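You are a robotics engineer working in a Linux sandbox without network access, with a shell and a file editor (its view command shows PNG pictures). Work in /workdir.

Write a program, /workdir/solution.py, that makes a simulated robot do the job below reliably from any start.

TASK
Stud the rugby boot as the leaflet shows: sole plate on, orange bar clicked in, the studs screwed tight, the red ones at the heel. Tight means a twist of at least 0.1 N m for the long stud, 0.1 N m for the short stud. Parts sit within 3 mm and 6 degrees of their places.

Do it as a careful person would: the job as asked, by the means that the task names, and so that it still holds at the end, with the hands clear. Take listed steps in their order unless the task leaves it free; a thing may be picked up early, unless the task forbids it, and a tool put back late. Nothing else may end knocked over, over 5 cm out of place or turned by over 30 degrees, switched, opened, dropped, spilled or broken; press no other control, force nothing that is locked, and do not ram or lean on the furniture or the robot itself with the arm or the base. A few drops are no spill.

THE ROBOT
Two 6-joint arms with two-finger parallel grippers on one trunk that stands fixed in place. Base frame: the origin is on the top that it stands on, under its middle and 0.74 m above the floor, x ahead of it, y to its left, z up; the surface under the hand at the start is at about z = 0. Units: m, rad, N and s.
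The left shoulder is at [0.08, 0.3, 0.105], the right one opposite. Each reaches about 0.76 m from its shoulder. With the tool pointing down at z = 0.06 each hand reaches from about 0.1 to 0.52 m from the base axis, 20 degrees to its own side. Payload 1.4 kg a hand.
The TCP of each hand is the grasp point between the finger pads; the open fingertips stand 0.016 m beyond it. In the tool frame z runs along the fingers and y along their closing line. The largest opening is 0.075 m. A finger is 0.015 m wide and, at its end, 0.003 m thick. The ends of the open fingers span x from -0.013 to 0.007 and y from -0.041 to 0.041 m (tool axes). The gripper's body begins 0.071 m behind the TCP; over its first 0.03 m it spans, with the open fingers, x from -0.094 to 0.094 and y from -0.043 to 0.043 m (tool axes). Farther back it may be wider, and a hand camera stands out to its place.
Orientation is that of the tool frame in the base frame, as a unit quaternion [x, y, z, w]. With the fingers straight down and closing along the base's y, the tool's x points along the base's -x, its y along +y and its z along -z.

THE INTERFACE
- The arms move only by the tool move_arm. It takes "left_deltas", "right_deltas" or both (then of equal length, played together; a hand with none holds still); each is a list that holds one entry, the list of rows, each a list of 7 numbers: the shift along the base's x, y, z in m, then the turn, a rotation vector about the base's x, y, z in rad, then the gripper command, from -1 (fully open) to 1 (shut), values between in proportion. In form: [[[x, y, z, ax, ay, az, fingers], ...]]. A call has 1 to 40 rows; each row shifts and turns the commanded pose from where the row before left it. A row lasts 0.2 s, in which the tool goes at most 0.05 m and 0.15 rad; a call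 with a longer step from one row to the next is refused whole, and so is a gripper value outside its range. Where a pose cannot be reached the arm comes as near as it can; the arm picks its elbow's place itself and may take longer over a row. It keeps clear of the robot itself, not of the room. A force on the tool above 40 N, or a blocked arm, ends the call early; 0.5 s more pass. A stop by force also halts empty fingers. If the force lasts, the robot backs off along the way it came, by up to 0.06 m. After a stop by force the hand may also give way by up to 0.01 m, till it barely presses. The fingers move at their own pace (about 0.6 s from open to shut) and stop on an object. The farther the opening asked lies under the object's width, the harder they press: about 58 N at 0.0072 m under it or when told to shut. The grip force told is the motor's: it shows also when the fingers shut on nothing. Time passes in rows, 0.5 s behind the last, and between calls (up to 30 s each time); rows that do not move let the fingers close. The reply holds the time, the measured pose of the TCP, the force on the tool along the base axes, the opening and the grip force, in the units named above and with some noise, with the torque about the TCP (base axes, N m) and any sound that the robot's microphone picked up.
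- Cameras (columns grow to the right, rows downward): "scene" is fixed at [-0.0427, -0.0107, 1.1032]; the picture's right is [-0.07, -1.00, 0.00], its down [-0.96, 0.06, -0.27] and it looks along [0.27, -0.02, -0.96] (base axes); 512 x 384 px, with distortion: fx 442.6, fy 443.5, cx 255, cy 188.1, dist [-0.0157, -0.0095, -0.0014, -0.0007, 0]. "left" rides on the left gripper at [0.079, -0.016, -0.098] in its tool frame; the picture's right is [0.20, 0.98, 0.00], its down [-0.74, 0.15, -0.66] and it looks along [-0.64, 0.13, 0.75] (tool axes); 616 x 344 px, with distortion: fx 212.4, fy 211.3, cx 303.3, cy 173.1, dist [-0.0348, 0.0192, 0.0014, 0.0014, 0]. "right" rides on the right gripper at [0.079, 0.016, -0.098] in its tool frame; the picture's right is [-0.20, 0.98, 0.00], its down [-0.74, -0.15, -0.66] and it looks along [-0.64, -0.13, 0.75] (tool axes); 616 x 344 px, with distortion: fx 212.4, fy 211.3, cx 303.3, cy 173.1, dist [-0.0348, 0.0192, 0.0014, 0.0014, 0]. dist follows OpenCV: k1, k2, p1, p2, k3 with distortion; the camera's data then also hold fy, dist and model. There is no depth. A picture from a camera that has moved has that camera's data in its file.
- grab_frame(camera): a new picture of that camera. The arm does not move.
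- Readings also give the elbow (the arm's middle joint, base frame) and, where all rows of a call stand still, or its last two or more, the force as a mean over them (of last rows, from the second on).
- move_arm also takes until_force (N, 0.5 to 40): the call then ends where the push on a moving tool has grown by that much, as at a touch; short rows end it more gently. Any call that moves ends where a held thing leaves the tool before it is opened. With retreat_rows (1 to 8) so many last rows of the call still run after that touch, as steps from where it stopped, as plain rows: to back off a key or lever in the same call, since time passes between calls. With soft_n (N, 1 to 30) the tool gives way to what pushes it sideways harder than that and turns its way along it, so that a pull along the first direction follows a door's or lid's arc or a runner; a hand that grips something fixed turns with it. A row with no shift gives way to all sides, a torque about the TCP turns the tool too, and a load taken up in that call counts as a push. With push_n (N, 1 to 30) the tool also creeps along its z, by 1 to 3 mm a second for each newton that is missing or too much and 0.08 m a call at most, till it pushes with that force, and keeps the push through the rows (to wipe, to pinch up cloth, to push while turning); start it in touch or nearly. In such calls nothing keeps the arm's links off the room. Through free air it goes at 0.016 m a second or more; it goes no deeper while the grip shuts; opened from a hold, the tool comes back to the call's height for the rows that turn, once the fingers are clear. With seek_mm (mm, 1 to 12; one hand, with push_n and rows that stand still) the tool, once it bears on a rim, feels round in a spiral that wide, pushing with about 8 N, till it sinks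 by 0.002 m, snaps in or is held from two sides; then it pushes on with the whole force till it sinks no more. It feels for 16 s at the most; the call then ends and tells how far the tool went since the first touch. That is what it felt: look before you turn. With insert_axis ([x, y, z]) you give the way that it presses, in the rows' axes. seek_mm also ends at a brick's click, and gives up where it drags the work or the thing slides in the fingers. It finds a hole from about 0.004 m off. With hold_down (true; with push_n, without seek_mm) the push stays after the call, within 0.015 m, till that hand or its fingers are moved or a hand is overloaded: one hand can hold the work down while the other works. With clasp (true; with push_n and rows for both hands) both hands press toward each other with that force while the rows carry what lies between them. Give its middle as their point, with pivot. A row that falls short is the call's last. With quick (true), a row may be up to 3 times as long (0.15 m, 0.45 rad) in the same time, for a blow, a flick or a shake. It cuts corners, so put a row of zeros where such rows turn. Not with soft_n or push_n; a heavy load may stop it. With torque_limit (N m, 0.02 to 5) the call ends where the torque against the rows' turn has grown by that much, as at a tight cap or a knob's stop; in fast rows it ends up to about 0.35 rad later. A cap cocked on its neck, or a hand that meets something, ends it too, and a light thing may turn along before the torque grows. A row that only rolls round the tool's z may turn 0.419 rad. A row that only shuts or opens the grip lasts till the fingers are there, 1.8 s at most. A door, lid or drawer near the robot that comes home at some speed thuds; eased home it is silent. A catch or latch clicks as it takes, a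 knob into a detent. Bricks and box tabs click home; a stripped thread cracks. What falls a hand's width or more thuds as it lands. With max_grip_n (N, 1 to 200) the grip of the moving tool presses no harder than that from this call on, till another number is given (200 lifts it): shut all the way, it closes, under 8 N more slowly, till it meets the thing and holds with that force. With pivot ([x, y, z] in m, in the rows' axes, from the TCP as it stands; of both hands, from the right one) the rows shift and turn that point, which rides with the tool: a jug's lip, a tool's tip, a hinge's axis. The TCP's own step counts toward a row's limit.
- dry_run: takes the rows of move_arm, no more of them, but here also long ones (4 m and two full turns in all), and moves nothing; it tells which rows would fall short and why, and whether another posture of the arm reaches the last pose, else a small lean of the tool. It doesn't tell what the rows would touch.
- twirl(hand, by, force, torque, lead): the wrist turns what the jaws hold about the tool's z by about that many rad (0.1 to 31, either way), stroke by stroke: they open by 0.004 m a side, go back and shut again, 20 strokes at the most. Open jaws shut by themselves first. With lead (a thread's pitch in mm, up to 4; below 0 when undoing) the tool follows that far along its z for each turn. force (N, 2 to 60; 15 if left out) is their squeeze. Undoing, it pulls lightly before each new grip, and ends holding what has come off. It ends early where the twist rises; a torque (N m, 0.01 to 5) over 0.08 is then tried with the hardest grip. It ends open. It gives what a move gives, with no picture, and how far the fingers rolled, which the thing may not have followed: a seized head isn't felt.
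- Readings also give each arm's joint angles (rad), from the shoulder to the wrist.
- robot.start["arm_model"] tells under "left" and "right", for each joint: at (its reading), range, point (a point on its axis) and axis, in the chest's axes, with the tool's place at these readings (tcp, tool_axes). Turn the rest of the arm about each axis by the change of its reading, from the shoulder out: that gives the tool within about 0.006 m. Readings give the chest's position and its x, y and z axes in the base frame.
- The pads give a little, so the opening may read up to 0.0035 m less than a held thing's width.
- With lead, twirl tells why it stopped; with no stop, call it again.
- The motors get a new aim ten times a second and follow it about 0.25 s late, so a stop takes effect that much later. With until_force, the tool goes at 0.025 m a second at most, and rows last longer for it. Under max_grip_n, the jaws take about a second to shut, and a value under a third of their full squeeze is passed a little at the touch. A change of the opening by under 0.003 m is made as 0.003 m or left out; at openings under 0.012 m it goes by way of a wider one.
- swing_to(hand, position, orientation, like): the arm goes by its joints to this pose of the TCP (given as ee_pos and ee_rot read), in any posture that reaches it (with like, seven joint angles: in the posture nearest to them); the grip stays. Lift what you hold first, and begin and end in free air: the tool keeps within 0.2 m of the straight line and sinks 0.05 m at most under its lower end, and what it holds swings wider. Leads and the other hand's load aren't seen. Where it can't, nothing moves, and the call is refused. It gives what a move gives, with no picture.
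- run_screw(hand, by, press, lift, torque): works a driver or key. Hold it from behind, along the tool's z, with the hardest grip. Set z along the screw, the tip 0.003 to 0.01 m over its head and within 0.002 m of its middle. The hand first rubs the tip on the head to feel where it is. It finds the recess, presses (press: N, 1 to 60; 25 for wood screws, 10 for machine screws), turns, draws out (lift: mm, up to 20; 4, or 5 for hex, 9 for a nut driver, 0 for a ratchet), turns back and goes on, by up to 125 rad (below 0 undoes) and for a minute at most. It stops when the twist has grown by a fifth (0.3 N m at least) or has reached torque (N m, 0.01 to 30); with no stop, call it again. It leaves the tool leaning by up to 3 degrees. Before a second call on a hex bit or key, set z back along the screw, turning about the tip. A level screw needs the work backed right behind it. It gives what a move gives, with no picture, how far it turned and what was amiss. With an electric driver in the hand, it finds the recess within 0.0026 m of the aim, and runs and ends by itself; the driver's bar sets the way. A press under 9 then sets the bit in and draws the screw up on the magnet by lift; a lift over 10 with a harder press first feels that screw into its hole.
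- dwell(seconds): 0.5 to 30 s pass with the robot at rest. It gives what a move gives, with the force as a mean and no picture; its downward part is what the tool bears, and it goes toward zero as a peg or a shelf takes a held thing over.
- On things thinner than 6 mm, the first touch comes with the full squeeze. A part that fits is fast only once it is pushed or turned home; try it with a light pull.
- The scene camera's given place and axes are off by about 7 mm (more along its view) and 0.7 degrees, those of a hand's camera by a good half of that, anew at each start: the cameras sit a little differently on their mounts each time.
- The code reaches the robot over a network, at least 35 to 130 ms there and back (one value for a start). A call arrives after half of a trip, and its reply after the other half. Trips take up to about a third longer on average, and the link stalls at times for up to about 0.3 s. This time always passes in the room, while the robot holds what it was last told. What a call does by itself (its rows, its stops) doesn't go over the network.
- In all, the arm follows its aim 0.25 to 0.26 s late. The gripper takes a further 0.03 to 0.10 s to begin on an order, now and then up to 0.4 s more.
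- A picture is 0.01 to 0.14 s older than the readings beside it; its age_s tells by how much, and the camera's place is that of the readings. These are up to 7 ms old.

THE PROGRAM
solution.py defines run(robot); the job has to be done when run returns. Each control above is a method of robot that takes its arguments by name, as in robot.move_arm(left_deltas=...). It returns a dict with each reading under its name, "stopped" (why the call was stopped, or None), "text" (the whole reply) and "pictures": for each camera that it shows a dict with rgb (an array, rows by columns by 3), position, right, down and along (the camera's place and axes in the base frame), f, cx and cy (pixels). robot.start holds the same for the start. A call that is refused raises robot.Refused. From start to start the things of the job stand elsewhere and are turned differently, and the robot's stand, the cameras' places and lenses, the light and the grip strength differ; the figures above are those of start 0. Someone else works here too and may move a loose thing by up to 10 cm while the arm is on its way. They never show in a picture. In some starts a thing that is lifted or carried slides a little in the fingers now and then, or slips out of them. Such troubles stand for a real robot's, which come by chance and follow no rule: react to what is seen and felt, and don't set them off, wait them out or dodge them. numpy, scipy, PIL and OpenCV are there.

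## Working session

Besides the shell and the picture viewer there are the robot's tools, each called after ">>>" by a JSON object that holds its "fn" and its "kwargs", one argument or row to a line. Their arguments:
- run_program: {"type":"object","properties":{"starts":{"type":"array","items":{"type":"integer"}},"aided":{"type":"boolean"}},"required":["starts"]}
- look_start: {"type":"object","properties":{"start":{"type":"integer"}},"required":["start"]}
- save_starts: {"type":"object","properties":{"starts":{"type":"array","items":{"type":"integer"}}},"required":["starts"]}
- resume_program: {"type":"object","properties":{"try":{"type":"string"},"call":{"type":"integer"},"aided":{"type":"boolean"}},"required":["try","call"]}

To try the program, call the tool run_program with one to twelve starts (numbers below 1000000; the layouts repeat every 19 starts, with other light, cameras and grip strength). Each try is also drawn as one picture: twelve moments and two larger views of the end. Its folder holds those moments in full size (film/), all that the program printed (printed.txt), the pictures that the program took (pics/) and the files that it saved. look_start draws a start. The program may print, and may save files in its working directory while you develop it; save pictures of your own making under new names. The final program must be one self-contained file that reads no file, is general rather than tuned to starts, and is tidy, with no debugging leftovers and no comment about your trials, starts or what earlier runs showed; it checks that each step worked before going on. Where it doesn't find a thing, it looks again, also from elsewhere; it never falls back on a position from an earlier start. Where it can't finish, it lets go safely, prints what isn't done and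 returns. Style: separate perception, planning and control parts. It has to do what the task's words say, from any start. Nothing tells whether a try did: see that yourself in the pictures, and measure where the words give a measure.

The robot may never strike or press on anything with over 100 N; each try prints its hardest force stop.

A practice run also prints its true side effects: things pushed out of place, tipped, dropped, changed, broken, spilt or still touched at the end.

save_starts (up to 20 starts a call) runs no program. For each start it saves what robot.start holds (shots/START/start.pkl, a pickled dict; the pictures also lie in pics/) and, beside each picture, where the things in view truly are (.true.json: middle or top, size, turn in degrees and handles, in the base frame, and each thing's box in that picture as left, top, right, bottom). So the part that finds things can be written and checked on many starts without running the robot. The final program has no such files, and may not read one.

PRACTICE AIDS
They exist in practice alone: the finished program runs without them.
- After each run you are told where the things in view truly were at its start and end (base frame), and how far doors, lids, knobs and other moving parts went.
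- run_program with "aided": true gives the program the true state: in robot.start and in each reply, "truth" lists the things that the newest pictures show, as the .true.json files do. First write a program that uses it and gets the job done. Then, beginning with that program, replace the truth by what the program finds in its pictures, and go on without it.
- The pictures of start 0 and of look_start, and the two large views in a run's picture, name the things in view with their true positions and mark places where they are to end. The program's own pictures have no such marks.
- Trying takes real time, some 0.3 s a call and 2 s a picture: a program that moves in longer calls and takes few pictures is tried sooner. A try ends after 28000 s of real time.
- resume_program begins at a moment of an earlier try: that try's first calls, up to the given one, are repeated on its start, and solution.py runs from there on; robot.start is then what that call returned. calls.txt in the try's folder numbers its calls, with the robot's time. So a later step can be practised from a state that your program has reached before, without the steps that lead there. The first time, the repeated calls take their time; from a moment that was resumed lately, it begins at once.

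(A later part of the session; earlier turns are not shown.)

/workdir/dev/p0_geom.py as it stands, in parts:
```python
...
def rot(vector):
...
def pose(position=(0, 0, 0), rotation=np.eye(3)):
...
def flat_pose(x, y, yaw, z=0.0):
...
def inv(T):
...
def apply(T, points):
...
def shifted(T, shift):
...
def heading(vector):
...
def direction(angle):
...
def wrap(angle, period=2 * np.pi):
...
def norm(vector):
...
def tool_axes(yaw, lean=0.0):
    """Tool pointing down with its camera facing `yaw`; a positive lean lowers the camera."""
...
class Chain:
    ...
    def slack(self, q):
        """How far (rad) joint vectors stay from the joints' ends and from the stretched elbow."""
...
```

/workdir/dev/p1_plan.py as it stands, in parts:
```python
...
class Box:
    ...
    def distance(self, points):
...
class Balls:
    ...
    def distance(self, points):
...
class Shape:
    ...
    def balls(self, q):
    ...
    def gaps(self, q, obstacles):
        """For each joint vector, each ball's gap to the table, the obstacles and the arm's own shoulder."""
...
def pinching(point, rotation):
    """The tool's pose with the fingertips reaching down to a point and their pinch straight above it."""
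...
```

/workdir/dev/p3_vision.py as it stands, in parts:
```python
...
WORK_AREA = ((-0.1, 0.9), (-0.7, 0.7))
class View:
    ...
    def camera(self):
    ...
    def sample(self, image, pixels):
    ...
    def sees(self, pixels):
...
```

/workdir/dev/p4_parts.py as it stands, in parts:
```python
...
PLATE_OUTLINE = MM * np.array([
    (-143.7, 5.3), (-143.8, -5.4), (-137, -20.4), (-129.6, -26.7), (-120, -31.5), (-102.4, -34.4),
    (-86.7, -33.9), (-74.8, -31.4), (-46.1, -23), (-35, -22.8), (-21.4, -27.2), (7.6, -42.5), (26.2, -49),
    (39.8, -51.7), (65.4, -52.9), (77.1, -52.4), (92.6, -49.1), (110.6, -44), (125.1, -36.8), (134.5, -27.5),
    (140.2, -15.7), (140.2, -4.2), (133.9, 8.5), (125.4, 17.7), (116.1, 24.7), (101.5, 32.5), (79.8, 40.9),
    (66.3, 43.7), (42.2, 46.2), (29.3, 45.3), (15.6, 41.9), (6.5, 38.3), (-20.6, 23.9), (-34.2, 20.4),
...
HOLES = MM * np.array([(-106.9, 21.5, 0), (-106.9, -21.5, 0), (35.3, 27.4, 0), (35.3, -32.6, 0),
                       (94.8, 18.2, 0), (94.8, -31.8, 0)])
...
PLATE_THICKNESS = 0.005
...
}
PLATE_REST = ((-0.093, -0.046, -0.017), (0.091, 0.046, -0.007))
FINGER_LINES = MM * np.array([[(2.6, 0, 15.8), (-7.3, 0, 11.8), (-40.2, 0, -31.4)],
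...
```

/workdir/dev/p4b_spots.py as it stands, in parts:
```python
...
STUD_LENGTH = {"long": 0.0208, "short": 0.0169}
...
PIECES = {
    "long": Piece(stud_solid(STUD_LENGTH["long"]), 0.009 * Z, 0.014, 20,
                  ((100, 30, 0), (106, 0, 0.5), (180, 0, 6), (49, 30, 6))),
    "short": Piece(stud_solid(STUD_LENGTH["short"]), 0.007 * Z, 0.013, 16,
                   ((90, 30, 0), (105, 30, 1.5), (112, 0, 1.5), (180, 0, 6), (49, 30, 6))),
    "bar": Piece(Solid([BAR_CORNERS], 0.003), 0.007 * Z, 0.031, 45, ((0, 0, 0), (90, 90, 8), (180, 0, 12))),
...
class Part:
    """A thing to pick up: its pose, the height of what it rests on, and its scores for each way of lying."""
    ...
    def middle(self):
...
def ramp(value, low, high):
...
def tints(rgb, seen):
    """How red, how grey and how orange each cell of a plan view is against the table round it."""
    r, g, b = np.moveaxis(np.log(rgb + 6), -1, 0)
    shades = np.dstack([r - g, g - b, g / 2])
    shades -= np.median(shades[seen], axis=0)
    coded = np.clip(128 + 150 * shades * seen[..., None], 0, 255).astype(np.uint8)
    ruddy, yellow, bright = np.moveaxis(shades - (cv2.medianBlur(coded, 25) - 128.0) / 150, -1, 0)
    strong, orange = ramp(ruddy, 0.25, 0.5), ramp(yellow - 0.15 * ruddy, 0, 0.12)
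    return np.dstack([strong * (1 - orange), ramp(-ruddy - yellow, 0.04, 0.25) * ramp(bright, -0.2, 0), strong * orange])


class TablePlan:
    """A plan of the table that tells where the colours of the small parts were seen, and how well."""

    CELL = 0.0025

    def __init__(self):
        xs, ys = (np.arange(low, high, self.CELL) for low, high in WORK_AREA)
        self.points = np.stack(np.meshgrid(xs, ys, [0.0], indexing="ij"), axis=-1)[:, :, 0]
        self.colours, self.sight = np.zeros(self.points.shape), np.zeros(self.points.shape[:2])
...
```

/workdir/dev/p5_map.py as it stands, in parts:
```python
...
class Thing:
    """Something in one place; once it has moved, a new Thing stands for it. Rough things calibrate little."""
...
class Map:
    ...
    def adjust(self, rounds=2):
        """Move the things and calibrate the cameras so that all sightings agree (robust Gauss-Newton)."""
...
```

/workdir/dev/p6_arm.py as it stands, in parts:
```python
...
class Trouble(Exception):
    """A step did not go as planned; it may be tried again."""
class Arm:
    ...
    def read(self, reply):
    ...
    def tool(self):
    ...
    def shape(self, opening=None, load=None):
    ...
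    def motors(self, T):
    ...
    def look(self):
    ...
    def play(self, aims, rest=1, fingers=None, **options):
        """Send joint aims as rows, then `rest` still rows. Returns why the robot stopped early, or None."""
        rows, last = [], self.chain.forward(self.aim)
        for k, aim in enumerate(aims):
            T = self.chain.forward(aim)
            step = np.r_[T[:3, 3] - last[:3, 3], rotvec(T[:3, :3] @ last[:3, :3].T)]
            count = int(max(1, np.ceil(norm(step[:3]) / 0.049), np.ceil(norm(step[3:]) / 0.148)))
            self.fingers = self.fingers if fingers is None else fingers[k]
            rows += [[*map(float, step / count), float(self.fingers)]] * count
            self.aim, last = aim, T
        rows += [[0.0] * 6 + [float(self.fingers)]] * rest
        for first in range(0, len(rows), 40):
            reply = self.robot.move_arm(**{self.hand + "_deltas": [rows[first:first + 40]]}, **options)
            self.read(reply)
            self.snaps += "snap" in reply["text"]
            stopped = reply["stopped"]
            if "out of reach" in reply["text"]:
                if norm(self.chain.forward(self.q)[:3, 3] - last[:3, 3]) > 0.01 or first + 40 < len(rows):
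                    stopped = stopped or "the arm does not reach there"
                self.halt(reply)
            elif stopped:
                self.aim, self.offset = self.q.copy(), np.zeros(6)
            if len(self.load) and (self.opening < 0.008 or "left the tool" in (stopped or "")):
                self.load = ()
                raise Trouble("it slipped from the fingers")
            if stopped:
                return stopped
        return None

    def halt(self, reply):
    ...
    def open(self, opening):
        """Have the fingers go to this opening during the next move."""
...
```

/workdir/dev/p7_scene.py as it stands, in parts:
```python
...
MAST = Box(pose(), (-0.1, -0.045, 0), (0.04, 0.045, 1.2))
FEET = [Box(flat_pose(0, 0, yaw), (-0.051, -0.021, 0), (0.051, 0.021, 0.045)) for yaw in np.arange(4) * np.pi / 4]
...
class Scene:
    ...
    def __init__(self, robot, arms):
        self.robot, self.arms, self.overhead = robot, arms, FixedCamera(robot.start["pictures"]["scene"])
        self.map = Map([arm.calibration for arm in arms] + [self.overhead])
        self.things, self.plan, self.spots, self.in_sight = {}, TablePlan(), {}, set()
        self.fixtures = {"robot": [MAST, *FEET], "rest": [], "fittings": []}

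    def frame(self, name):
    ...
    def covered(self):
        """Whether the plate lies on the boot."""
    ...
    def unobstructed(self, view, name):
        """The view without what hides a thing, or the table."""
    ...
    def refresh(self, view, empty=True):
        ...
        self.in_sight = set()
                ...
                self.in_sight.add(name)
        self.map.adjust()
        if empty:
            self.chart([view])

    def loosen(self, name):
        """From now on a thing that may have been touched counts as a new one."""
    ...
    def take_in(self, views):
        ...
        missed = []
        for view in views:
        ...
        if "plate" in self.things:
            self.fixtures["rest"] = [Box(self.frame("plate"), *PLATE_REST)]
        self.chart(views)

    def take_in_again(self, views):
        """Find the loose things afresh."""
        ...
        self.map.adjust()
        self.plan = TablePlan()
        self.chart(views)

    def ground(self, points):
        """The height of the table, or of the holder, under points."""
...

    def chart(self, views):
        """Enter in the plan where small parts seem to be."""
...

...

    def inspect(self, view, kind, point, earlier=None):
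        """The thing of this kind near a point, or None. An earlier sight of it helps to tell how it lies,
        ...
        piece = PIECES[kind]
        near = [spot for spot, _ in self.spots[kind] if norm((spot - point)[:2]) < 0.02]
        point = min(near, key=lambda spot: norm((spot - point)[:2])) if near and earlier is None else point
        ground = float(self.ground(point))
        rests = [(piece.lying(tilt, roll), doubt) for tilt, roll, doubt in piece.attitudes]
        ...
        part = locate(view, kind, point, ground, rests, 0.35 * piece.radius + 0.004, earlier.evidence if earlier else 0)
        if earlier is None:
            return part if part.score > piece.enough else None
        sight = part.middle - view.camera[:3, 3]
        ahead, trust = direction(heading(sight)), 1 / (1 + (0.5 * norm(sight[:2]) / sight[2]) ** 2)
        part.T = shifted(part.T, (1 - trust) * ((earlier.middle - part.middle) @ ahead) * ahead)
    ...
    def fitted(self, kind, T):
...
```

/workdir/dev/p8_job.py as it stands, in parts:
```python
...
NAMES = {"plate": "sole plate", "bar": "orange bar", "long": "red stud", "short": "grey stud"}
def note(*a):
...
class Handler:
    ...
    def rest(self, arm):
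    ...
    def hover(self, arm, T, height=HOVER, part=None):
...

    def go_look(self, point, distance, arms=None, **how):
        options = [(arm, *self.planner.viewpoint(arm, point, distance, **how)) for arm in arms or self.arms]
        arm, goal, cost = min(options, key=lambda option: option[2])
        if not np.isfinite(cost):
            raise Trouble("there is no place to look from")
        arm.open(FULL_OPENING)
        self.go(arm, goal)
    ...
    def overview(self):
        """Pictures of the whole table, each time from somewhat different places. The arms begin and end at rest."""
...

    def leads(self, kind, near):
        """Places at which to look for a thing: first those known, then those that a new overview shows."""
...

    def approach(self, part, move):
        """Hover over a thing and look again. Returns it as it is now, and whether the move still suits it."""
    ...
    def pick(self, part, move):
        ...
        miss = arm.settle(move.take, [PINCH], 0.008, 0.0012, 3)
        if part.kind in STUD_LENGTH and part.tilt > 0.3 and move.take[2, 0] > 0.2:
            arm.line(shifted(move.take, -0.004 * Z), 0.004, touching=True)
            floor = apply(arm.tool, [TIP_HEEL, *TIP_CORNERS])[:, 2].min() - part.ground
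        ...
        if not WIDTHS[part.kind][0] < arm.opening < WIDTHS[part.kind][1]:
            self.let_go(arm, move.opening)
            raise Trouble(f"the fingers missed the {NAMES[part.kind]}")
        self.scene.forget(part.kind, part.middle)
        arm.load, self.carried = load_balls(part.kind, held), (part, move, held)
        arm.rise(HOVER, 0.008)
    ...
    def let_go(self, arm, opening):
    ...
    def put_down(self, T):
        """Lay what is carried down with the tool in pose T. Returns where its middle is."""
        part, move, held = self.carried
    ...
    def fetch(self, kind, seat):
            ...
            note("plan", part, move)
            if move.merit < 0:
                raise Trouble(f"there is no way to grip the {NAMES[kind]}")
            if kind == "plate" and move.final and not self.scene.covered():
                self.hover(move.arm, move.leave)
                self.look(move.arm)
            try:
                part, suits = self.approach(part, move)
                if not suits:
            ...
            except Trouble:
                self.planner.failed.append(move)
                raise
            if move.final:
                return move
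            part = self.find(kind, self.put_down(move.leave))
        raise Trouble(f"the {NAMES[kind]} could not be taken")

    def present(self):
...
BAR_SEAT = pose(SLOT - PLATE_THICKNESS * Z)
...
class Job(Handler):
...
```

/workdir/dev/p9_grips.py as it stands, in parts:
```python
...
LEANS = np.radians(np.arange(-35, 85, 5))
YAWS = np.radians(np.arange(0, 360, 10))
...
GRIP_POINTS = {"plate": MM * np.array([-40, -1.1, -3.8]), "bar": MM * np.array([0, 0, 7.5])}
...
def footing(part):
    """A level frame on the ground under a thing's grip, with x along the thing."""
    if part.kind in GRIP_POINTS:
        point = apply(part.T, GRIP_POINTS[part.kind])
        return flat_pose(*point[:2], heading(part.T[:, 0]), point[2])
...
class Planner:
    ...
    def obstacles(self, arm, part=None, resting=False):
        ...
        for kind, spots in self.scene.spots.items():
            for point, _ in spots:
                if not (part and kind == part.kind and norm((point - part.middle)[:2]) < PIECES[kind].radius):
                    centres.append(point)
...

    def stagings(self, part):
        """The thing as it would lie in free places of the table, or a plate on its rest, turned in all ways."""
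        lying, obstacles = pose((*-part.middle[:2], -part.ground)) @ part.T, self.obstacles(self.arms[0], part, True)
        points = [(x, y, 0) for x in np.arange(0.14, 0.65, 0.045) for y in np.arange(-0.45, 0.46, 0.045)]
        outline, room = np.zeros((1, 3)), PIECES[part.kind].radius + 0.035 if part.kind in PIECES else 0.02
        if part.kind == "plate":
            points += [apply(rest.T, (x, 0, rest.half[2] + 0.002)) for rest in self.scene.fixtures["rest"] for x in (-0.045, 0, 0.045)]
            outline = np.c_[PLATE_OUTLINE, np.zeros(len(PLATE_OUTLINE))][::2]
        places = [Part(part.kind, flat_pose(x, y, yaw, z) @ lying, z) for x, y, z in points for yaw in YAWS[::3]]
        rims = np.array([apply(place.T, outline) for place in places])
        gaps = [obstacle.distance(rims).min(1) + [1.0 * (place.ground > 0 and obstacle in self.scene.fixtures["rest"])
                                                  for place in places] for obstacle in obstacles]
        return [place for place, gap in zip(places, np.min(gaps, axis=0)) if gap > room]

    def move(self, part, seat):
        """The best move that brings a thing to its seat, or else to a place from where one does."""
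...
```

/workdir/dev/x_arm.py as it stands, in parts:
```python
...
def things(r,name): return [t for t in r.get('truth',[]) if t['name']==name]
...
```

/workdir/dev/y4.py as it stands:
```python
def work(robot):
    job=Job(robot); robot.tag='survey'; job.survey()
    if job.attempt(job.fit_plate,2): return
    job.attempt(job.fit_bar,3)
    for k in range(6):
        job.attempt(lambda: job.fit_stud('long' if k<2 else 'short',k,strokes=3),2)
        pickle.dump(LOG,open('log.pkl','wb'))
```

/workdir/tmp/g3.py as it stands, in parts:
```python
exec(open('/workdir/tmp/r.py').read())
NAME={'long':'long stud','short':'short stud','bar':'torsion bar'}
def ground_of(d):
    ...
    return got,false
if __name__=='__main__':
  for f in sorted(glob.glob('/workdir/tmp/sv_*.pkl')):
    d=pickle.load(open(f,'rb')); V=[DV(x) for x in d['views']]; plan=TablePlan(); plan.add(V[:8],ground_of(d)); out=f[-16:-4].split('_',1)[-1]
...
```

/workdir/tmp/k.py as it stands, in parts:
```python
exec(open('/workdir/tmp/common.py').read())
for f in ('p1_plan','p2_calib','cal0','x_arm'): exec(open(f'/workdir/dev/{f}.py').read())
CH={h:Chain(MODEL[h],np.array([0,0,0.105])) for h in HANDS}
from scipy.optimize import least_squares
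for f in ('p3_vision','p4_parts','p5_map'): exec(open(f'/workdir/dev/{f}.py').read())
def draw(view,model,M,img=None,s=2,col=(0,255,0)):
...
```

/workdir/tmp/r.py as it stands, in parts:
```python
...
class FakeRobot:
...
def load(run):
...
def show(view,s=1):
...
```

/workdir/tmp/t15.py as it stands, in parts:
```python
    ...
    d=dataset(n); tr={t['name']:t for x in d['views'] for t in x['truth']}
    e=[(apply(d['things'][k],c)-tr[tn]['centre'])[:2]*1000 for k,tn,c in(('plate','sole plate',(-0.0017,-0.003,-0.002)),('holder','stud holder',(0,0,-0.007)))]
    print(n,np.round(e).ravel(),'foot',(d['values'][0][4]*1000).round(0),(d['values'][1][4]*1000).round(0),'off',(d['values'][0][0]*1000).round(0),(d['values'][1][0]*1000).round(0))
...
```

View /workdir/tmp/a.png

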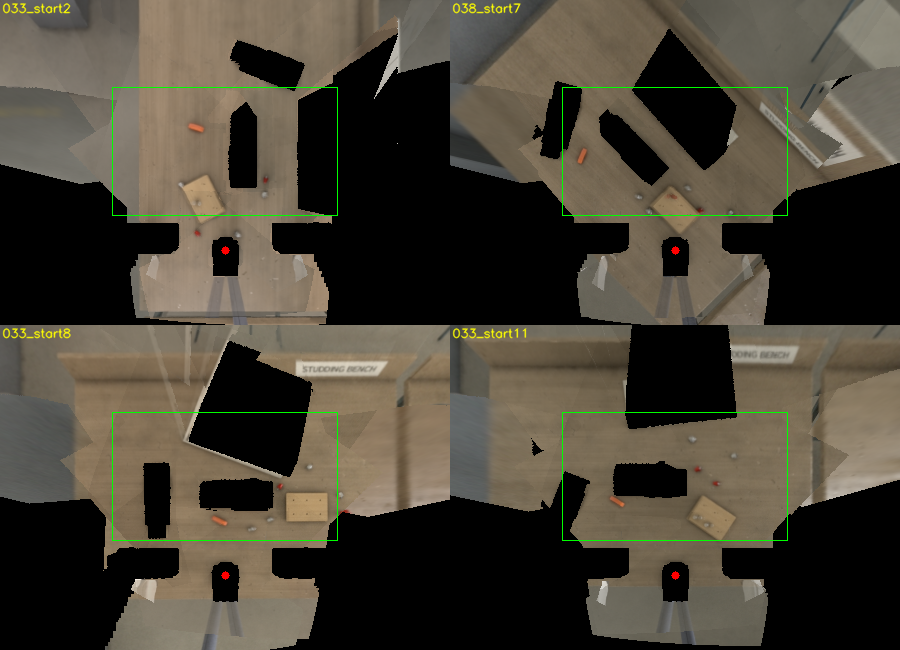

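```bash
cd /workdir && cat > tmp/ed.py <<'EOF'
def sub(f,a,b):
    s=open('/workdir/dev/'+f+'.py').read(); assert s.count(a)==1,(f,a[:80],s.count(a)); open('/workdir/dev/'+f+'.py','w').write(s.replace(a,b))
def cut(f,a,b,new):
    """replace from marker a up to (not including) marker b; b=None means end of file"""
    s=open('/workdir/dev/'+f+'.py').read(); assert s.count(a)==1,(f,a[:80],s.count(a)); i=s.index(a); j=len(s) if b is None else s.index(b,i+1)
    open('/workdir/dev/'+f+'.py','w').write(s[:i]+new+s[j:])
EOF
python - <<'EOF'
exec(open('/workdir/tmp/ed.py').read())
sub('p4b_spots',"    return np.dstack([strong * (1 - orange), ramp(-ruddy - yellow, 0.04, 0.25) * ramp(bright, -0.2, 0), strong * orange])",
"    return np.dstack([strong * (1 - orange), 0.6 * ramp(-ruddy - yellow, 0.04, 0.25) * ramp(bright, -0.2, 0), strong * orange])")
cut('p4b_spots','class TablePlan:',None,'''def plan_grid(area, cell=0.0025):
    return np.stack(np.meshgrid(*(np.arange(low, high, cell) for low, high in area), [0.0], indexing="ij"), axis=-1)[:, :, 0]


def find_spots(views, points):
    """For each kind of small part, the points of a plan grid where its colour shows and how clearly, the clearest first."""
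    colours, sight = np.zeros(points.shape), np.zeros(points.shape[:2])
    for view in views:
        pixels, way = view.pixels(points), view.camera[:3, 3] - points
        sharpness = np.minimum((view.focal[0] * 0.0025 * way[..., 2] / norm(way) ** 2) ** 2, 4)
        seen = view.sees(pixels) & (sharpness > 0.2)
        if seen.sum() > 500:
            colours += (seen * sharpness)[..., None] * tints(view.sample(view.rgb, pixels), seen)
            sight += seen * sharpness
    red, grey, orange = np.moveaxis(colours / (sight[..., None] + 0.3), -1, 0)
    spots = {}
    for kind, colour, rivals, size in (("long", red, orange, 2), ("short", grey, 0.15 * (sight < 0.13), 2), ("bar", orange, 0, 4)):
        near = cv2.GaussianBlur(colour, (0, 0), size)
        clear = near - 2 * cv2.GaussianBlur(colour + rivals, (0, 0), 4 * size)
        peaks = np.argwhere((near == cv2.dilate(near, np.ones((4 * size + 1,) * 2))) & (clear > 0.07))
        spots[kind] = sorted(((points[i, j], clear[i, j]) for i, j in peaks), key=lambda spot: -spot[1])
    return spots
''')
sub('p4_parts',"PLATE_REST = ((-0.093, -0.046, -0.017), (0.091, 0.046, -0.007))",
"""PLATE_REST = [((-0.093, -0.046, -0.017), (-0.072, 0.046, -0.005)), ((0.07, -0.046, -0.017), (0.091, 0.046, -0.005)),
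              ((-0.08, -0.012, -0.017), (0.08, 0.012, -0.012))]
# The bench round the boot's stand, and the board at its back.
BENCH_HALF = np.array([0.62, 0.41])
BACKBOARD = ((-0.66, 0.43, -0.143), (0.66, 0.5, -0.02))""")
sub('p7_scene',"self.things, self.plan, self.spots, self.in_sight = {}, TablePlan(), {}, set()","self.things, self.in_sight = {}, set()\n        self.spots, self.hints = ({kind: [] for kind in PIECES} for _ in range(2))")
sub('p7_scene','''{"robot": [MAST, *FEET], "rest": [], "fittings": []}''','''{"robot": [MAST, *FEET], "rest": [], "board": [], "fittings": []}''')
sub('p7_scene','''        self.map.adjust()
        if empty:
            self.chart([view])
''','''        self.map.adjust()
''')
sub('p7_scene','''            self.fixtures["rest"] = [Box(self.frame("plate"), *PLATE_REST)]
        self.chart(views)
''','''            self.fixtures["rest"] = [Box(self.frame("plate"), *ends) for ends in PLATE_REST]
        if "boot" in self.things:
            self.fixtures["board"] = [Box(self.frame("boot"), *BACKBOARD)]
            self.chart(views)
''')
sub('p7_scene','''        self.plan = TablePlan()
''','')
cut('p7_scene','    def chart(self, views):','    def inspect(','''    def on_bench(self, points, margin=0.0):
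        return (abs(apply(inv(self.frame("boot")), points)[..., :2]) < BENCH_HALF - margin).all(-1)

    def spots_in(self, views, area=WORK_AREA):
        points = plan_grid(area)
        points[..., 2] = self.ground(points) + 0.012
        return find_spots([self.unobstructed(view, "table") for view in views], points)

    def chart(self, views):
        """Note from an overview where small parts clearly are, and where they might be."""
        sighted = {sighting.calibration for sighting in self.map.sightings}
        for kind, spots in self.spots_in([view for view in views if view.calibration in sighted]).items():
            spots = [(point, clear) for point, clear in spots if self.on_bench(point) and point[0] > 0]
            self.spots[kind] = [point for point, clear in spots if clear > 0.2]
            self.hints[kind] = [point for point, clear in spots if clear <= 0.2][:4]

    def places(self, kind):
        """Points where things of a kind are thought to be, the first to be taken first."""
        if kind == "plate":
            return [self.frame(kind)[:3, 3]] if kind in self.things else []
        return list(self.spots[kind])

    def forget(self, kind, point):
        """A thing is not in this place, or no longer."""
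        if kind == "plate":
            self.things.pop(kind, None)
        else:
            self.spots[kind] = [spot for spot in self.spots[kind] if norm((spot - point)[:2]) > PIECES[kind].radius + 0.004]
            self.loosen("holder")

    def remember(self, kind, point, first=True):
        """A small part is in this place; it is to be taken first, or last."""
        if kind in PIECES:
            self.forget(kind, point)
            self.spots[kind].insert(0 if first else len(self.spots[kind]), point)

''')
sub('p7_scene','''        near = [spot for spot, _ in self.spots[kind] if norm((spot - point)[:2]) < 0.02]
        point = min(near, key=lambda spot: norm((spot - point)[:2])) if near and earlier is None else point
''','''        if earlier is None:
            near = [spot for spot, _ in self.spots_in([view], point[:2, None] + (-0.12, 0.12))[kind] if norm((spot - point)[:2]) < 0.02]
            point = near[0] if near else point
''')
sub('p9_grips',"            for point, _ in spots:\n","            for point in spots:\n")
cut('p9_grips','    def stagings(self, part):','    def move(self','''    def stagings(self, part):
        """The thing as it would lie in free places of the bench, turned in all ways."""
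        lying, obstacles = pose((*-part.middle[:2], -part.ground)) @ part.T, self.obstacles(self.arms[0], part, True)
        if part.kind == "plate":
            lying, outline, room = pose(PLATE_THICKNESS * Z), np.c_[PLATE_OUTLINE, np.zeros(len(PLATE_OUTLINE))], 0.015
        else:
            outline, room = np.zeros((1, 3)), PIECES[part.kind].radius + 0.035
        places = [Part(part.kind, flat_pose(x, y, yaw) @ lying, 0)
                  for x in np.arange(0.14, 0.65, 0.045) for y in np.arange(-0.495, 0.5, 0.045) for yaw in YAWS[::3]]
        rims = np.array([apply(place.T, outline) for place in places])
        free = (np.min([obstacle.distance(rims) for obstacle in obstacles], axis=0) > room) & self.scene.on_bench(rims, 2 * room)
        return [place for place, fits in zip(places, free.all(1)) if fits]

''')
sub('p9_grips','''    """A level frame on the ground under a thing's grip, with x along the thing."""
    if part.kind in GRIP_POINTS:
''','''    """A frame at the point that the fingertips reach when they grip a thing, with x along the thing."""
    if part.kind == "plate":
        return part.T @ pose(GRIP_POINTS["plate"])
    if part.kind == "bar":
''')
cut('p8_job','    def leads(self, kind, near):','    def approach(','''    def leads(self, kind):
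        """Places at which to look for a thing: first those known, then those that new overviews show."""
        yield from self.scene.places(kind)
        for _ in range(2):
            note("overview", kind)
            for arm in self.arms:
                self.rest(arm)
            self.scene.take_in_again(self.overview())
            yield from self.scene.places(kind) + self.scene.hints.get(kind, [])

    def find(self, kind):
        """Look closely at the likeliest places of a thing till it is seen."""
        for point in self.leads(kind):
            view = self.go_look(point, 0.26 if kind == "plate" else 0.17)
            part = view and self.scene.inspect(view, kind, point)
            if not part or kind in PIECES:
                self.scene.forget(kind, point)
            if part:
                self.scene.remember(kind, part.middle)
                return part
            note("not there", kind, point)
        raise Trouble(f"no {NAMES[kind]} is in sight")

''')
sub('p8_job','''    def go_look(self, point, distance, arms=None, **how):
''','''    def go_look(self, point, distance, arms=None, **how):
        """A picture of a point by the arm that gets it most easily; None if neither can."""
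''')
sub('p8_job','''            raise Trouble("there is no place to look from")
''','''            return None
''')
sub('p8_job','''        """Lay what is carried down with the tool in pose T. Returns where its middle is."""''','''        """Lay what is carried down with the tool in pose T."""''')
sub('p8_job','''        self.let_go(arm, move.opening)
        self.look(arm)
        return part.middle
''','''        self.scene.remember(part.kind, part.middle)
        self.let_go(arm, move.opening)
        self.look(arm)
''')
sub('p8_job','''            part = self.find(kind, self.put_down(move.leave))
''','''            self.put_down(move.leave)
            part = self.find(kind)
''')
sub('p8_job','''            if move.merit < 0:
                raise Trouble(f"there is no way to grip the {NAMES[kind]}")
            if kind == "plate" and move.final and not self.scene.covered():
                self.hover(move.arm, move.leave)
                self.look(move.arm)
            try:
''','''            try:
                if move.merit < 0:
                    raise Trouble(f"there is no way to grip the {NAMES[kind]}")
                if kind == "plate" and move.final and not self.scene.covered():
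                    self.hover(move.arm, move.leave)
                    self.look(move.arm)
''')
sub('p8_job','''                self.planner.failed.append(move)
''','''                self.planner.failed.append(move)
                self.scene.remember(kind, part.middle, first=False)
''')
sub('p8_job','''        if part.kind in STUD_LENGTH and part.tilt > 0.3 and move.take[2, 0] > 0.2:
''','''        if part.kind == "plate" and part.ground < 0.004:
            arm.line(shifted(move.take, -0.003 * Z), 0.004, touching=True)
        elif part.kind in STUD_LENGTH and part.tilt > 0.3 and move.take[2, 0] > 0.2:
''')
EOF
cat > tmp/u1.py <<'EOF'
exec(open('/workdir/tmp/r.py').read())
NAME={'long':'long stud','short':'short stud','bar':'torsion bar'}; KN={v:k for k,v in NAME.items()}
def world(n):
    f=[f for f in sorted(glob.glob('/workdir/tmp/sv_*.pkl')) if int(f.split('start')[1][:-4])%19==n][-1]
    d=pickle.load(open(f,'rb')); st=pickle.load(open(f'/workdir/shots/{n}/start.pkl','rb')); job=Job(FakeRobot(st)); sc=job.scene
    h=[t for t in d['truth'] if t['name']=='stud holder'][0]; off=(np.array(h['centre'])-d['things0']['holder'][:3,3])*(1,1,0)
    for k,T in d['things0'].items(): sc.things[k]=Thing(k,shifted(T,off),[1]*6)
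    sc.fixtures['rest']=[Box(sc.frame('plate'),*e) for e in PLATE_REST]; sc.fixtures['board']=[Box(sc.frame('boot'),*BACKBOARD)]
    for a in job.arms: a.q=a.rest
    parts=[]
    for t in d['truth']:
        k=KN.get(t['name'])
        if not k: continue
        c=np.array(t['centre']); yaw=np.radians(66 if n==5 and t['tilt']==104 else t['yaw'])
        if any(norm((p.middle-c)[:2])<0.012 for p in parts): continue
        if k=='bar': P=Part(k,flat_pose(*c[:2],yaw),0)
        elif t['tilt']<10: P=Part(k,flat_pose(*c[:2],yaw,0.015),0.015)
        else: P=Part(k,flat_pose(*c[:2],yaw)@PIECES[k].lying(t['tilt'],30),0)
        parts.append(P)
    return job,sorted(parts,key=lambda p:['bar','long','short'].index(p.kind))
def lean(T): return np.degrees(np.arctan2(-T[2,0],-T[2,2]))
def explain(pl,m,P):
    out=f"{P.kind} {(P.middle[:2]*1000).round()} yawoff {np.degrees(wrap(heading(np.cross(m.take[:3,1],Z))-heading(P.T[:,0 if P.kind in GRIP_POINTS else 2]))):.0f} roll {m.take[2,1]:.2f}"
    for T in (m.take,m.leave):
        q=m.arm.motors(np.array([T,shifted(T,0.04*Z)])); sh=m.arm.shape(m.opening,()); obs=pl.obstacles(m.arm,P,True); sl=m.arm.chain.slack(q).min()
        out+=f' | slack {sl:.2f}'
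        if sl>-0.5:
            g=sh.gaps(q,obs); r=(g/sh.margins); i,k=np.unravel_index(r.argmin(),r.shape); b=sh.balls(q)[i,k]; d=[o.distance(b[None])[0]-sh.radii[k] for o in obs]
            out+=f' gap {g[i,k]*1000:.1f} ball {k}'+(str(sh.tool[k,:3].round(3)) if k<len(sh.tool) else '')+(f' obs {np.argmin(d)}/{len(d)}' if min(d)<g[i,k]+1e-6 else ' self/table')
    return out
def steps(n):
    job,parts=world(n); sc=job.scene; B=sc.frame('boot'); h=0
    for i,P in enumerate([Part('plate',sc.frame('plate'),0.012)]+parts):
        sc.spots={k:[p.middle for p in parts[max(i-1,0):] if p.kind==k] for k in PIECES}
        seat=B if P.kind=='plate' else B@BAR_SEAT if P.kind=='bar' else B@pose(HOLES[min(h,5)])
        yield job,P,seat
        if P.kind=='plate': sc.things['plate'].T=B
        else: sc.fitted(P.kind,seat); h+=P.kind!='bar'
if __name__=='__main__':
  only=[a for a in sys.argv[1:] if not a.isdigit()]
  for n in [int(a) for a in sys.argv[1:] if a.isdigit()] or range(19):
    line=f'{n:2d} '; why=[]; t0=time.time()
    for job,P,seat in steps(n):
        if only and P.kind not in only: continue
        pl=job.planner; m=pl.move(P,seat); line+=f"|{P.kind[0]}{np.degrees(P.tilt):.0f} {m.arm.hand[0].upper()}{m.merit:.1f} {lean(m.take):.0f}>"+(f"{lean(m.leave):.0f}" if m.final else 'ST')
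        if m.merit<0.2: why.append(explain(pl,m,P))
    print(line,'%.0fs'%(time.time()-t0),*['\n      '+w for w in why],flush=True)
EOF
./mk dev/y4.py && (python tmp/u1.py 0 1 2 3 4 5 6 7 8 9 > tmp/o1.txt & python tmp/u1.py 10 11 12 13 14 15 16 17 18 > tmp/o2.txt; wait; cat tmp/o1.txt tmp/o2.txt)
```

```text
 0 |p0 L1.2 30>30|b0 R1.3 35>35|l100 R0.2 -20>ST|l0 R1.1 35>35|s90 L0.5 20>ST|s90 R1.0 -30>60|s90 R0.4 20>ST|s90 R0.4 20>ST 18s
 1 |p0 L0.2 -0>ST|b0 L1.3 35>35|l0 R1.3 40>40|l100 R0.8 -30>70|s90 R1.0 -30>60|s90 R0.9 -25>65|s0 R1.3 25>25|s90 R0.7 -10>80 4s
 2 |p0 R0.1 45>ST|b0 L0.7 15>ST|l100 R0.3 10>ST|l100 L0.3 30>ST|s106 L0.6 -30>75|s0 R1.2 25>25|s90 R0.5 -10>ST|s90 R0.3 -0>ST 13s 
      plate [ 734. -160.] yawoff 91 roll 0.00 | slack 0.25 gap 3.4 ball 14[ 0.004 -0.03   0.014] obs 10/21 | slack 1.11 gap 5.7 ball 44[-0.044  0.    -0.14 ] obs 15/21
 3 |p0 L1.2 30>30|b0 L1.3 35>35|l0 R0.6 25>ST|l100 R0.4 20>ST|s90 L0.5 30>ST|s90 R0.5 20>ST|s0 R1.3 25>25|s0 R1.3 25>25 46s
 4 |p0 L0.2 10>ST|b0 L1.3 35>35|l0 L1.3 35>35|l100 R0.8 -30>70|s90 R0.5 30>ST|s90 R0.5 -10>80|s90 R0.4 20>ST|s90 R0.5 20>ST 15s
 5 |p0 L1.2 25>25|b0 L0.5 -15>ST|l100 R0.3 40>ST|l104 R-0.0 40>ST|s0 L1.2 25>25|s0 L1.1 25>25|s90 R0.5 20>ST|s90 R0.5 20>ST 18s 
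      long [ 130. -232.] yawoff 54 roll 0.25 | slack -0.00 gap -7.5 ball 16[ 0.003 -0.021  0.003] obs 21/25 | slack 0.24 gap 1.5 ball 14[ 0.004 -0.021  0.014] self/table
 6 |p0 L1.2 30>30|b0 L1.2 40>40|l0 L1.2 35>35|l100 R0.3 -10>ST|s90 R0.6 -25>65|s90 R0.7 -30>60|s90 R0.4 -10>ST|s90 R1.0 -30>60 8s
 7 |p0 L0.2 20>ST|b0 L1.2 45>45|l100 L0.3 20>ST|l0 L1.2 25>25|s90 L1.0 -30>60|s90 L0.7 -10>80|s90 L0.8 -20>70|s90 R1.0 -30>60 5s
 8 |p0 L0.3 25>25|b0 R0.8 45>45|l100 R0.1 -30>ST|l100 R0.7 -25>75|s90 L0.4 20>ST|s90 R0.4 -20>ST|s90 R0.7 -15>75|s90 R0.9 -25>65 11s 
      long [ 350. -223.] yawoff -36 roll 0.25 | slack 0.58 gap 1.2 ball 15[-0.005 -0.02   0.01 ] self/table | slack 0.44 gap 2.1 ball 23[-0.003 -0.028 -0.045] obs 6/24
 9 |p0 L1.2 30>30|b0 L1.1 45>45|l100 R0.3 20>ST|l100 R0.8 -30>70|s0 R1.4 30>30|s0 R1.4 30>30|s90 R0.5 20>ST|s90 L0.5 -10>80 4s
10 |p0 L1.2 30>30|b0 L1.3 35>35|l100 R0.8 -30>70|l100 R0.8 -30>70|s90 R0.5 -0>ST|s90 L0.5 40>ST|s0 R1.3 25>25|s90 R0.7 -15>75 10s
11 |p0 L1.0 35>35|b0 L0.5 -30>ST|l100 R0.4 40>ST|l100 R0.4 20>ST|s0 L1.3 25>25|s0 L1.3 25>25|s90 L0.4 40>ST|s90 R1.0 -30>60 14s
12 |p0 L0.2 -0>ST|b0 R0.4 -30>ST|l100 R0.3 30>ST|l100 R0.6 -25>75|s0 R1.2 25>25|s90 R0.5 20>ST|s90 R0.5 10>ST|s90 R0.5 20>ST 22s
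13 |p0 L1.2 30>30|b0 L1.3 35>35|l100 R0.2 -10>ST|l100 R0.4 20>ST|s90 L0.8 -20>70|s90 R0.4 10>ST|s90 R0.5 20>ST|s90 R0.8 -20>70 14s
14 |p0 L1.1 35>35|b0 R1.3 35>35|l100 R0.4 10>ST|l0 R1.2 25>25|s90 L0.4 30>ST|s0 R1.2 25>25|s90 R0.7 -10>80|s90 R0.5 10>ST 12s
15 |p0 L1.0 35>35|b0 L1.2 45>45|l100 R0.4 -30>70|l100 R0.4 20>ST|s90 R0.2 0>ST|s90 L0.5 20>ST|s0 R1.3 30>30|s0 R1.3 25>25 14s 
      short [352. -77.] yawoff -162 roll 0.25 | slack 0.71 gap 2.0 ball 14[ 0.004 -0.019  0.014] self/table | slack 0.10 gap 2.0 ball 14[ 0.004 -0.019  0.014] self/table
16 |p0 L1.2 30>30|b0 L1.3 35>35|l100 R0.3 10>ST|l100 R0.8 -30>70|s90 R0.5 20>ST|s112 R0.1 20>ST|s90 R0.5 10>ST|s90 R0.7 -15>75 13s 
      short [ 256. -294.] yawoff -144 roll 0.25 | slack 0.44 gap 7.7 ball 28[ 0.087  0.018 -0.11 ] self/table | slack 0.30 gap 1.9 ball 14[ 0.004 -0.02   0.014] self/table
17 |p0 L0.2 5>ST|b0 L0.4 -15>ST|l100 R0.3 -0>ST|l100 R0.1 -10>ST|s90 R0.4 40>ST|s90 R0.4 20>ST|s0 R1.2 25>25|s0 R1.2 25>25 19s 
      long [ 130. -255.] yawoff 54 roll -0.25 | slack 0.23 gap 5.3 ball 28[ 0.087  0.018 -0.11 ] self/table | slack 0.37 gap 1.3 ball 0[0.004 0.021 0.014] self/table
18 |p0 L1.2 30>30|b0 L0.6 -20>ST|l100 R0.3 20>ST|l100 R0.7 -20>80|s0 R1.3 30>30|s90 R0.5 20>ST|s90 R0.4 20>ST|s90 R0.4 10>ST 21s
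```

```bash
cd /workdir && cat > tmp/u2.py <<'EOF'
exec(open('/workdir/tmp/u1.py').read().split("if __name__")[0])
n,idx=map(int,sys.argv[1:3])
for i,(job,P,seat) in enumerate(steps(n)):
    if i==idx: break
pl=job.planner; print(P.kind,P.middle)
for arm in job.arms:
    obs=pl.obstacles(arm,P,True); res=[]
    for yaw in np.radians(np.arange(0,360,15)):
        op=0.032+0.008*abs(np.sin(yaw)); sh=arm.shape(op,())
        par=[(sl,roll,le) for sl in (-0.004,0,0.004) for roll in (0,-0.15,0.15,-0.3,0.3) for le in LEANS[LEANS<0.9]]
        T=np.array([footing(P)@pinching(0.015*abs(r)*Z-0.002*X+sl*direction(yaw),rot(r*direction(yaw))@tool_axes(yaw,le)) for sl,r,le in par])
        q=arm.motors(T); q2=arm.motors(pose(0.04*Z)@T); slack=np.minimum(arm.chain.slack(q),arm.chain.slack(q2)); ok=np.flatnonzero(slack>0)
        if not len(ok): continue
        g=np.minimum(sh.gaps(q[ok],obs),sh.gaps(q2[ok],obs)); e=np.minimum((g/sh.margins).min(1),slack[ok]/0.1); j=e.argmax(); k=(g[j]/sh.margins).argmin()
        res.append((e[j],f"{arm.hand} yaw {np.degrees(yaw):.0f} slide {par[ok[j]][0]} roll {par[ok[j]][1]} lean {np.degrees(par[ok[j]][2]):.0f} ease {e[j]:.2f} slack {slack[ok[j]]:.2f} fingers {g[j,:28].min()*1000:.1f} hand {g[j,28:47].min()*1000:.1f} arm {g[j,47:].min()*1000:.1f}"))
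    for e,s in sorted(res,reverse=True)[:5]: print(s)
EOF
python tmp/u2.py 5 3; python tmp/u2.py 8 2;  python tmp/u2.py 17 3
```

```text
long [ 0.13   -0.232   0.0087]
left yaw 285 slide -0.004 roll -0.3 lean 0 ease 0.22 slack 0.36 fingers 0.6 hand 1.6 arm 33.7
left yaw 255 slide -0.004 roll -0.3 lean 25 ease -0.29 slack 0.81 fingers -0.9 hand 1.0 arm 16.5
left yaw 270 slide -0.004 roll -0.3 lean 5 ease -0.31 slack 0.28 fingers -1.1 hand -2.0 arm 30.9
left yaw 120 slide 0.004 roll 0.3 lean 45 ease -0.40 slack 0.16 fingers -0.9 hand -1.8 arm 33.8
left yaw 300 slide 0 roll -0.3 lean -10 ease -0.70 slack 0.43 fingers -2.1 hand -6.9 arm 39.6
right yaw 300 slide -0.004 roll -0.3 lean 0 ease 0.51 slack 0.22 fingers 1.2 hand 7.0 arm 32.8
right yaw 285 slide 0 roll -0.3 lean 5 ease 0.48 slack 0.21 fingers 1.1 hand 3.6 arm 35.7
right yaw 270 slide -0.004 roll -0.3 lean 5 ease 0.24 slack 0.17 fingers 0.6 hand 2.0 arm 36.2
right yaw 90 slide 0.004 roll 0.3 lean 25 ease 0.09 slack 0.01 fingers 1.2 hand 4.8 arm 37.1
right yaw 255 slide -0.004 roll -0.3 lean 25 ease -0.29 slack 0.06 fingers -0.9 hand 5.0 arm 56.3
long [ 0.35   -0.223   0.0082]
left yaw 330 slide 0.004 roll 0.3 lean 35 ease -2.95 slack 0.33 fingers -13.7 hand -18.7 arm 20.0
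left yaw 285 slide 0.004 roll 0 lean 45 ease -2.98 slack 0.24 fingers -12.4 hand -27.8 arm 10.4
left yaw 210 slide 0.004 roll 0.3 lean -35 ease -3.01 slack 0.12 fingers -15.3 hand -23.2 arm 10.2
left yaw 0 slide 0.004 roll 0.15 lean 50 ease -3.38 slack 0.66 fingers -14.5 hand -34.9 arm 3.2
left yaw 345 slide 0.004 roll 0 lean 35 ease -3.47 slack 0.26 fingers -10.9 hand -28.8 arm 19.3
right yaw 285 slide 0.004 roll -0.15 lean -10 ease 0.77 slack 0.18 fingers 1.8 hand 10.9 arm 14.7
right yaw 45 slide -0.004 roll 0.3 lean 25 ease 0.66 slack 0.71 fingers 1.5 hand 5.5 arm 59.1
right yaw 60 slide -0.004 roll 0.3 lean 35 ease 0.52 slack 0.63 fingers 1.2 hand 4.4 arm 58.6
right yaw 330 slide 0.004 roll 0.3 lean -30 ease 0.51 slack 0.53 fingers 1.1 hand 12.3 arm 43.8
right yaw 300 slide -0.004 roll -0.15 lean -20 ease 0.48 slack 0.42 fingers 1.6 hand 4.8 arm 8.2
long [ 0.13   -0.255   0.0082]
left yaw 270 slide -0.004 roll -0.15 lean 50 ease 0.39 slack 0.51 fingers 1.8 hand 7.7 arm 38.3
left yaw 285 slide -0.004 roll -0.3 lean 50 ease 0.36 slack 0.74 fingers 0.8 hand 4.0 arm 42.0
left yaw 255 slide -0.004 roll 0 lean 50 ease 0.30 slack 0.25 fingers 2.8 hand 3.0 arm 33.2
left yaw 75 slide 0.004 roll -0.3 lean -30 ease 0.18 slack 0.24 fingers 0.6 hand 1.8 arm 43.3
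left yaw 60 slide 0.004 roll -0.3 lean -25 ease -0.11 slack 0.48 fingers 0.6 hand -1.1 arm 36.8
right yaw 45 slide 0.004 roll -0.15 lean -15 ease 0.80 slack 0.24 fingers 1.8 hand 9.3 arm 57.9
right yaw 60 slide 0.004 roll -0.15 lean -25 ease 0.51 slack 0.21 fingers 1.4 hand 5.8 arm 31.3
right yaw 30 slide 0.004 roll -0.3 lean 0 ease -0.04 slack 0.20 fingers 0.1 hand -0.2 arm 47.8
right yaw 75 slide 0 roll -0.3 lean -20 ease -0.07 slack 0.21 fingers 0.6 hand -0.7 arm 1.4
right yaw 90 slide 0.004 roll -0.3 lean -30 ease -0.24 slack 0.18 fingers 0.5 hand -2.4 arm 3.2
```

```bash
cd /workdir && cat > tmp/sl.py <<'EOF'
# slips: plays in which a held thing is lost
import pickle,glob,sys,numpy as np
np.set_printoptions(precision=3, suppress=True, linewidth=200)
for f in sorted(sum((glob.glob(f'/workdir/runs/{p}*/log.pkl') for p in sys.argv[1:]),[])):
    try: L=pickle.load(open(f,'rb'))
    except Exception: continue
    g=None; prev=None
    for k,e in L[1:]:
        if k=='note' and e['tag']=='gripped': g=e['clock']
        if k=='play':
            if e.get('stopped') and ('slip' in e['stopped'] or 'left the' in e['stopped']):
                print(f.split('/')[-2],f"t={e['clock']:.0f} after {e['clock']-(g or 0):.1f}s from",prev['tool'][:3,3],'to',e['tool'][:3,3],e.get('text','')[:150])
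            prev=e
EOF
python tmp/sl.py 02 03; python tmp/n.py 030_start10 plan gripped trouble "in hand" | cut -c1-150
```

```text
== 030_start10
83 plan: plate[425, 369, 17] y27 t0 s0 L m1.13 30>30  || [418, 365, 15] y28 t0
100 gripped: 43.4  || [419, 365, 15] y28 t0
107 in hand: plate T[-0.7, -0.5, 0.2][-0.0, 0.1, -0.1] 0.8  || [369, 3, 192] y-89 t1
127 plan: bar[195, 170, 7] y-121 t0 s115 L m1.34 35>35  || [189, 168, 7] y-121 t0
137 gripped: 13.0  || [189, 168, 7] y-119 t1
144 in hand: bar T[0.5, -0.8, 0.5][-0.2, -0.2, -0.8] 31.6  || [368, 35, 173] y-89 t2
172 plan: long[257, -67, 8] y122 t100 s46 R m0.73 -30>70  || [252, -69, 9] y122 t100
194 gripped: 18.1  || [250, -71, 9] y120 t99
199 trouble: it slipped from the fingers  || [260, -100, 9] y-148 t100
211 plan: long[423, -432, 8] y84 t100 s47 R m0.73 -30>70  || [415, -436, 9] y85 t100
225 gripped: 18.0  || [415, -436, 9] y83 t99
235 in hand: long T[0.4, 0.2, 0.2][-2.3, 0.2, -0.0] 59.2  || [392, 105, 185] y-140 t0
606 plan: short[161, -200, 9] y-121 t90 s44 R m0.44 -20>-20 ST [187, -228]  || [156, -198, 9] y-120 t90
617 gripped: 18.2  || [156, -199, 9] y44 t90
632 plan: short[187, -227, 8] y114 t105 s23 R m0.74 -30>75  || [181, -228, 9] y119 t90
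648 gripped: 18.2  || [182, -230, 9] y126 t91
650 trouble: it slipped from the fingers  || [173, -234, 9] y-159 t90
662 plan: short[354, -279, 22] y177 t0 s20 R m1.32 30>30  || [347, -280, 20] y-90 t0
675 gripped: 18.0  || [346, -280, 20] y-90 t0
682 in hand: short T[-0.5, 0.3, -0.7][1.9, -0.2, 1.0] 16.6  || [399, -35, 178] y-120 t0
727 plan: short[207, -112, 9] y-65 t90 s41 R m0.47 -0>0 ST [186, -92]  || [200, -111, 9] y-66 t90
741 gripped: 18.0  || [199, -111, 9] y-157 t90
756 plan: short[182, -91, 8] y116 t90 s47 R m0.97 -30>60  || [176, -94, 9] y116 t90
766 gripped: 18.0  || [176, -96, 9] y179 t90
775 in hand: short T[-0.1, 0.5, -1.1][2.0, 0.4, -0.3] 37.9  || [337, -97, 185] y-151 t1
880 in hand: short T[0.0, 0.1, 0.4][0.2, 0.1, -0.3] 33.2  || [340, -95, 182] y-120 t1
987 in hand: short T[0.1, 0.0, 0.7][0.1, 0.2, 0.1] 30.0  || [340, -96, 183] y-120 t2
1091 trouble: the stud's thread does not catch  || [342, -95, 173] y-121 t1
1117 plan: short[181, -232, 8] y108 t105 s26 R m0.63 -25>80  || [173, -234, 9] y-159 t90
1132 gripped: 18.0  || [174, -237, 9] y-160 t91
1140 in hand: short T[1.0, 0.4, -3.9][-0.4, 0.2, 0.2] 47.9  || [340, -93, 180] y150 t14Traceback (most recent call last):
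  File "/workdir/tmp/sl.py", line 8, in <module>
    for k,e in L[1:]:
        ^^^
ValueError: too many values to unpack (expected 2)
```

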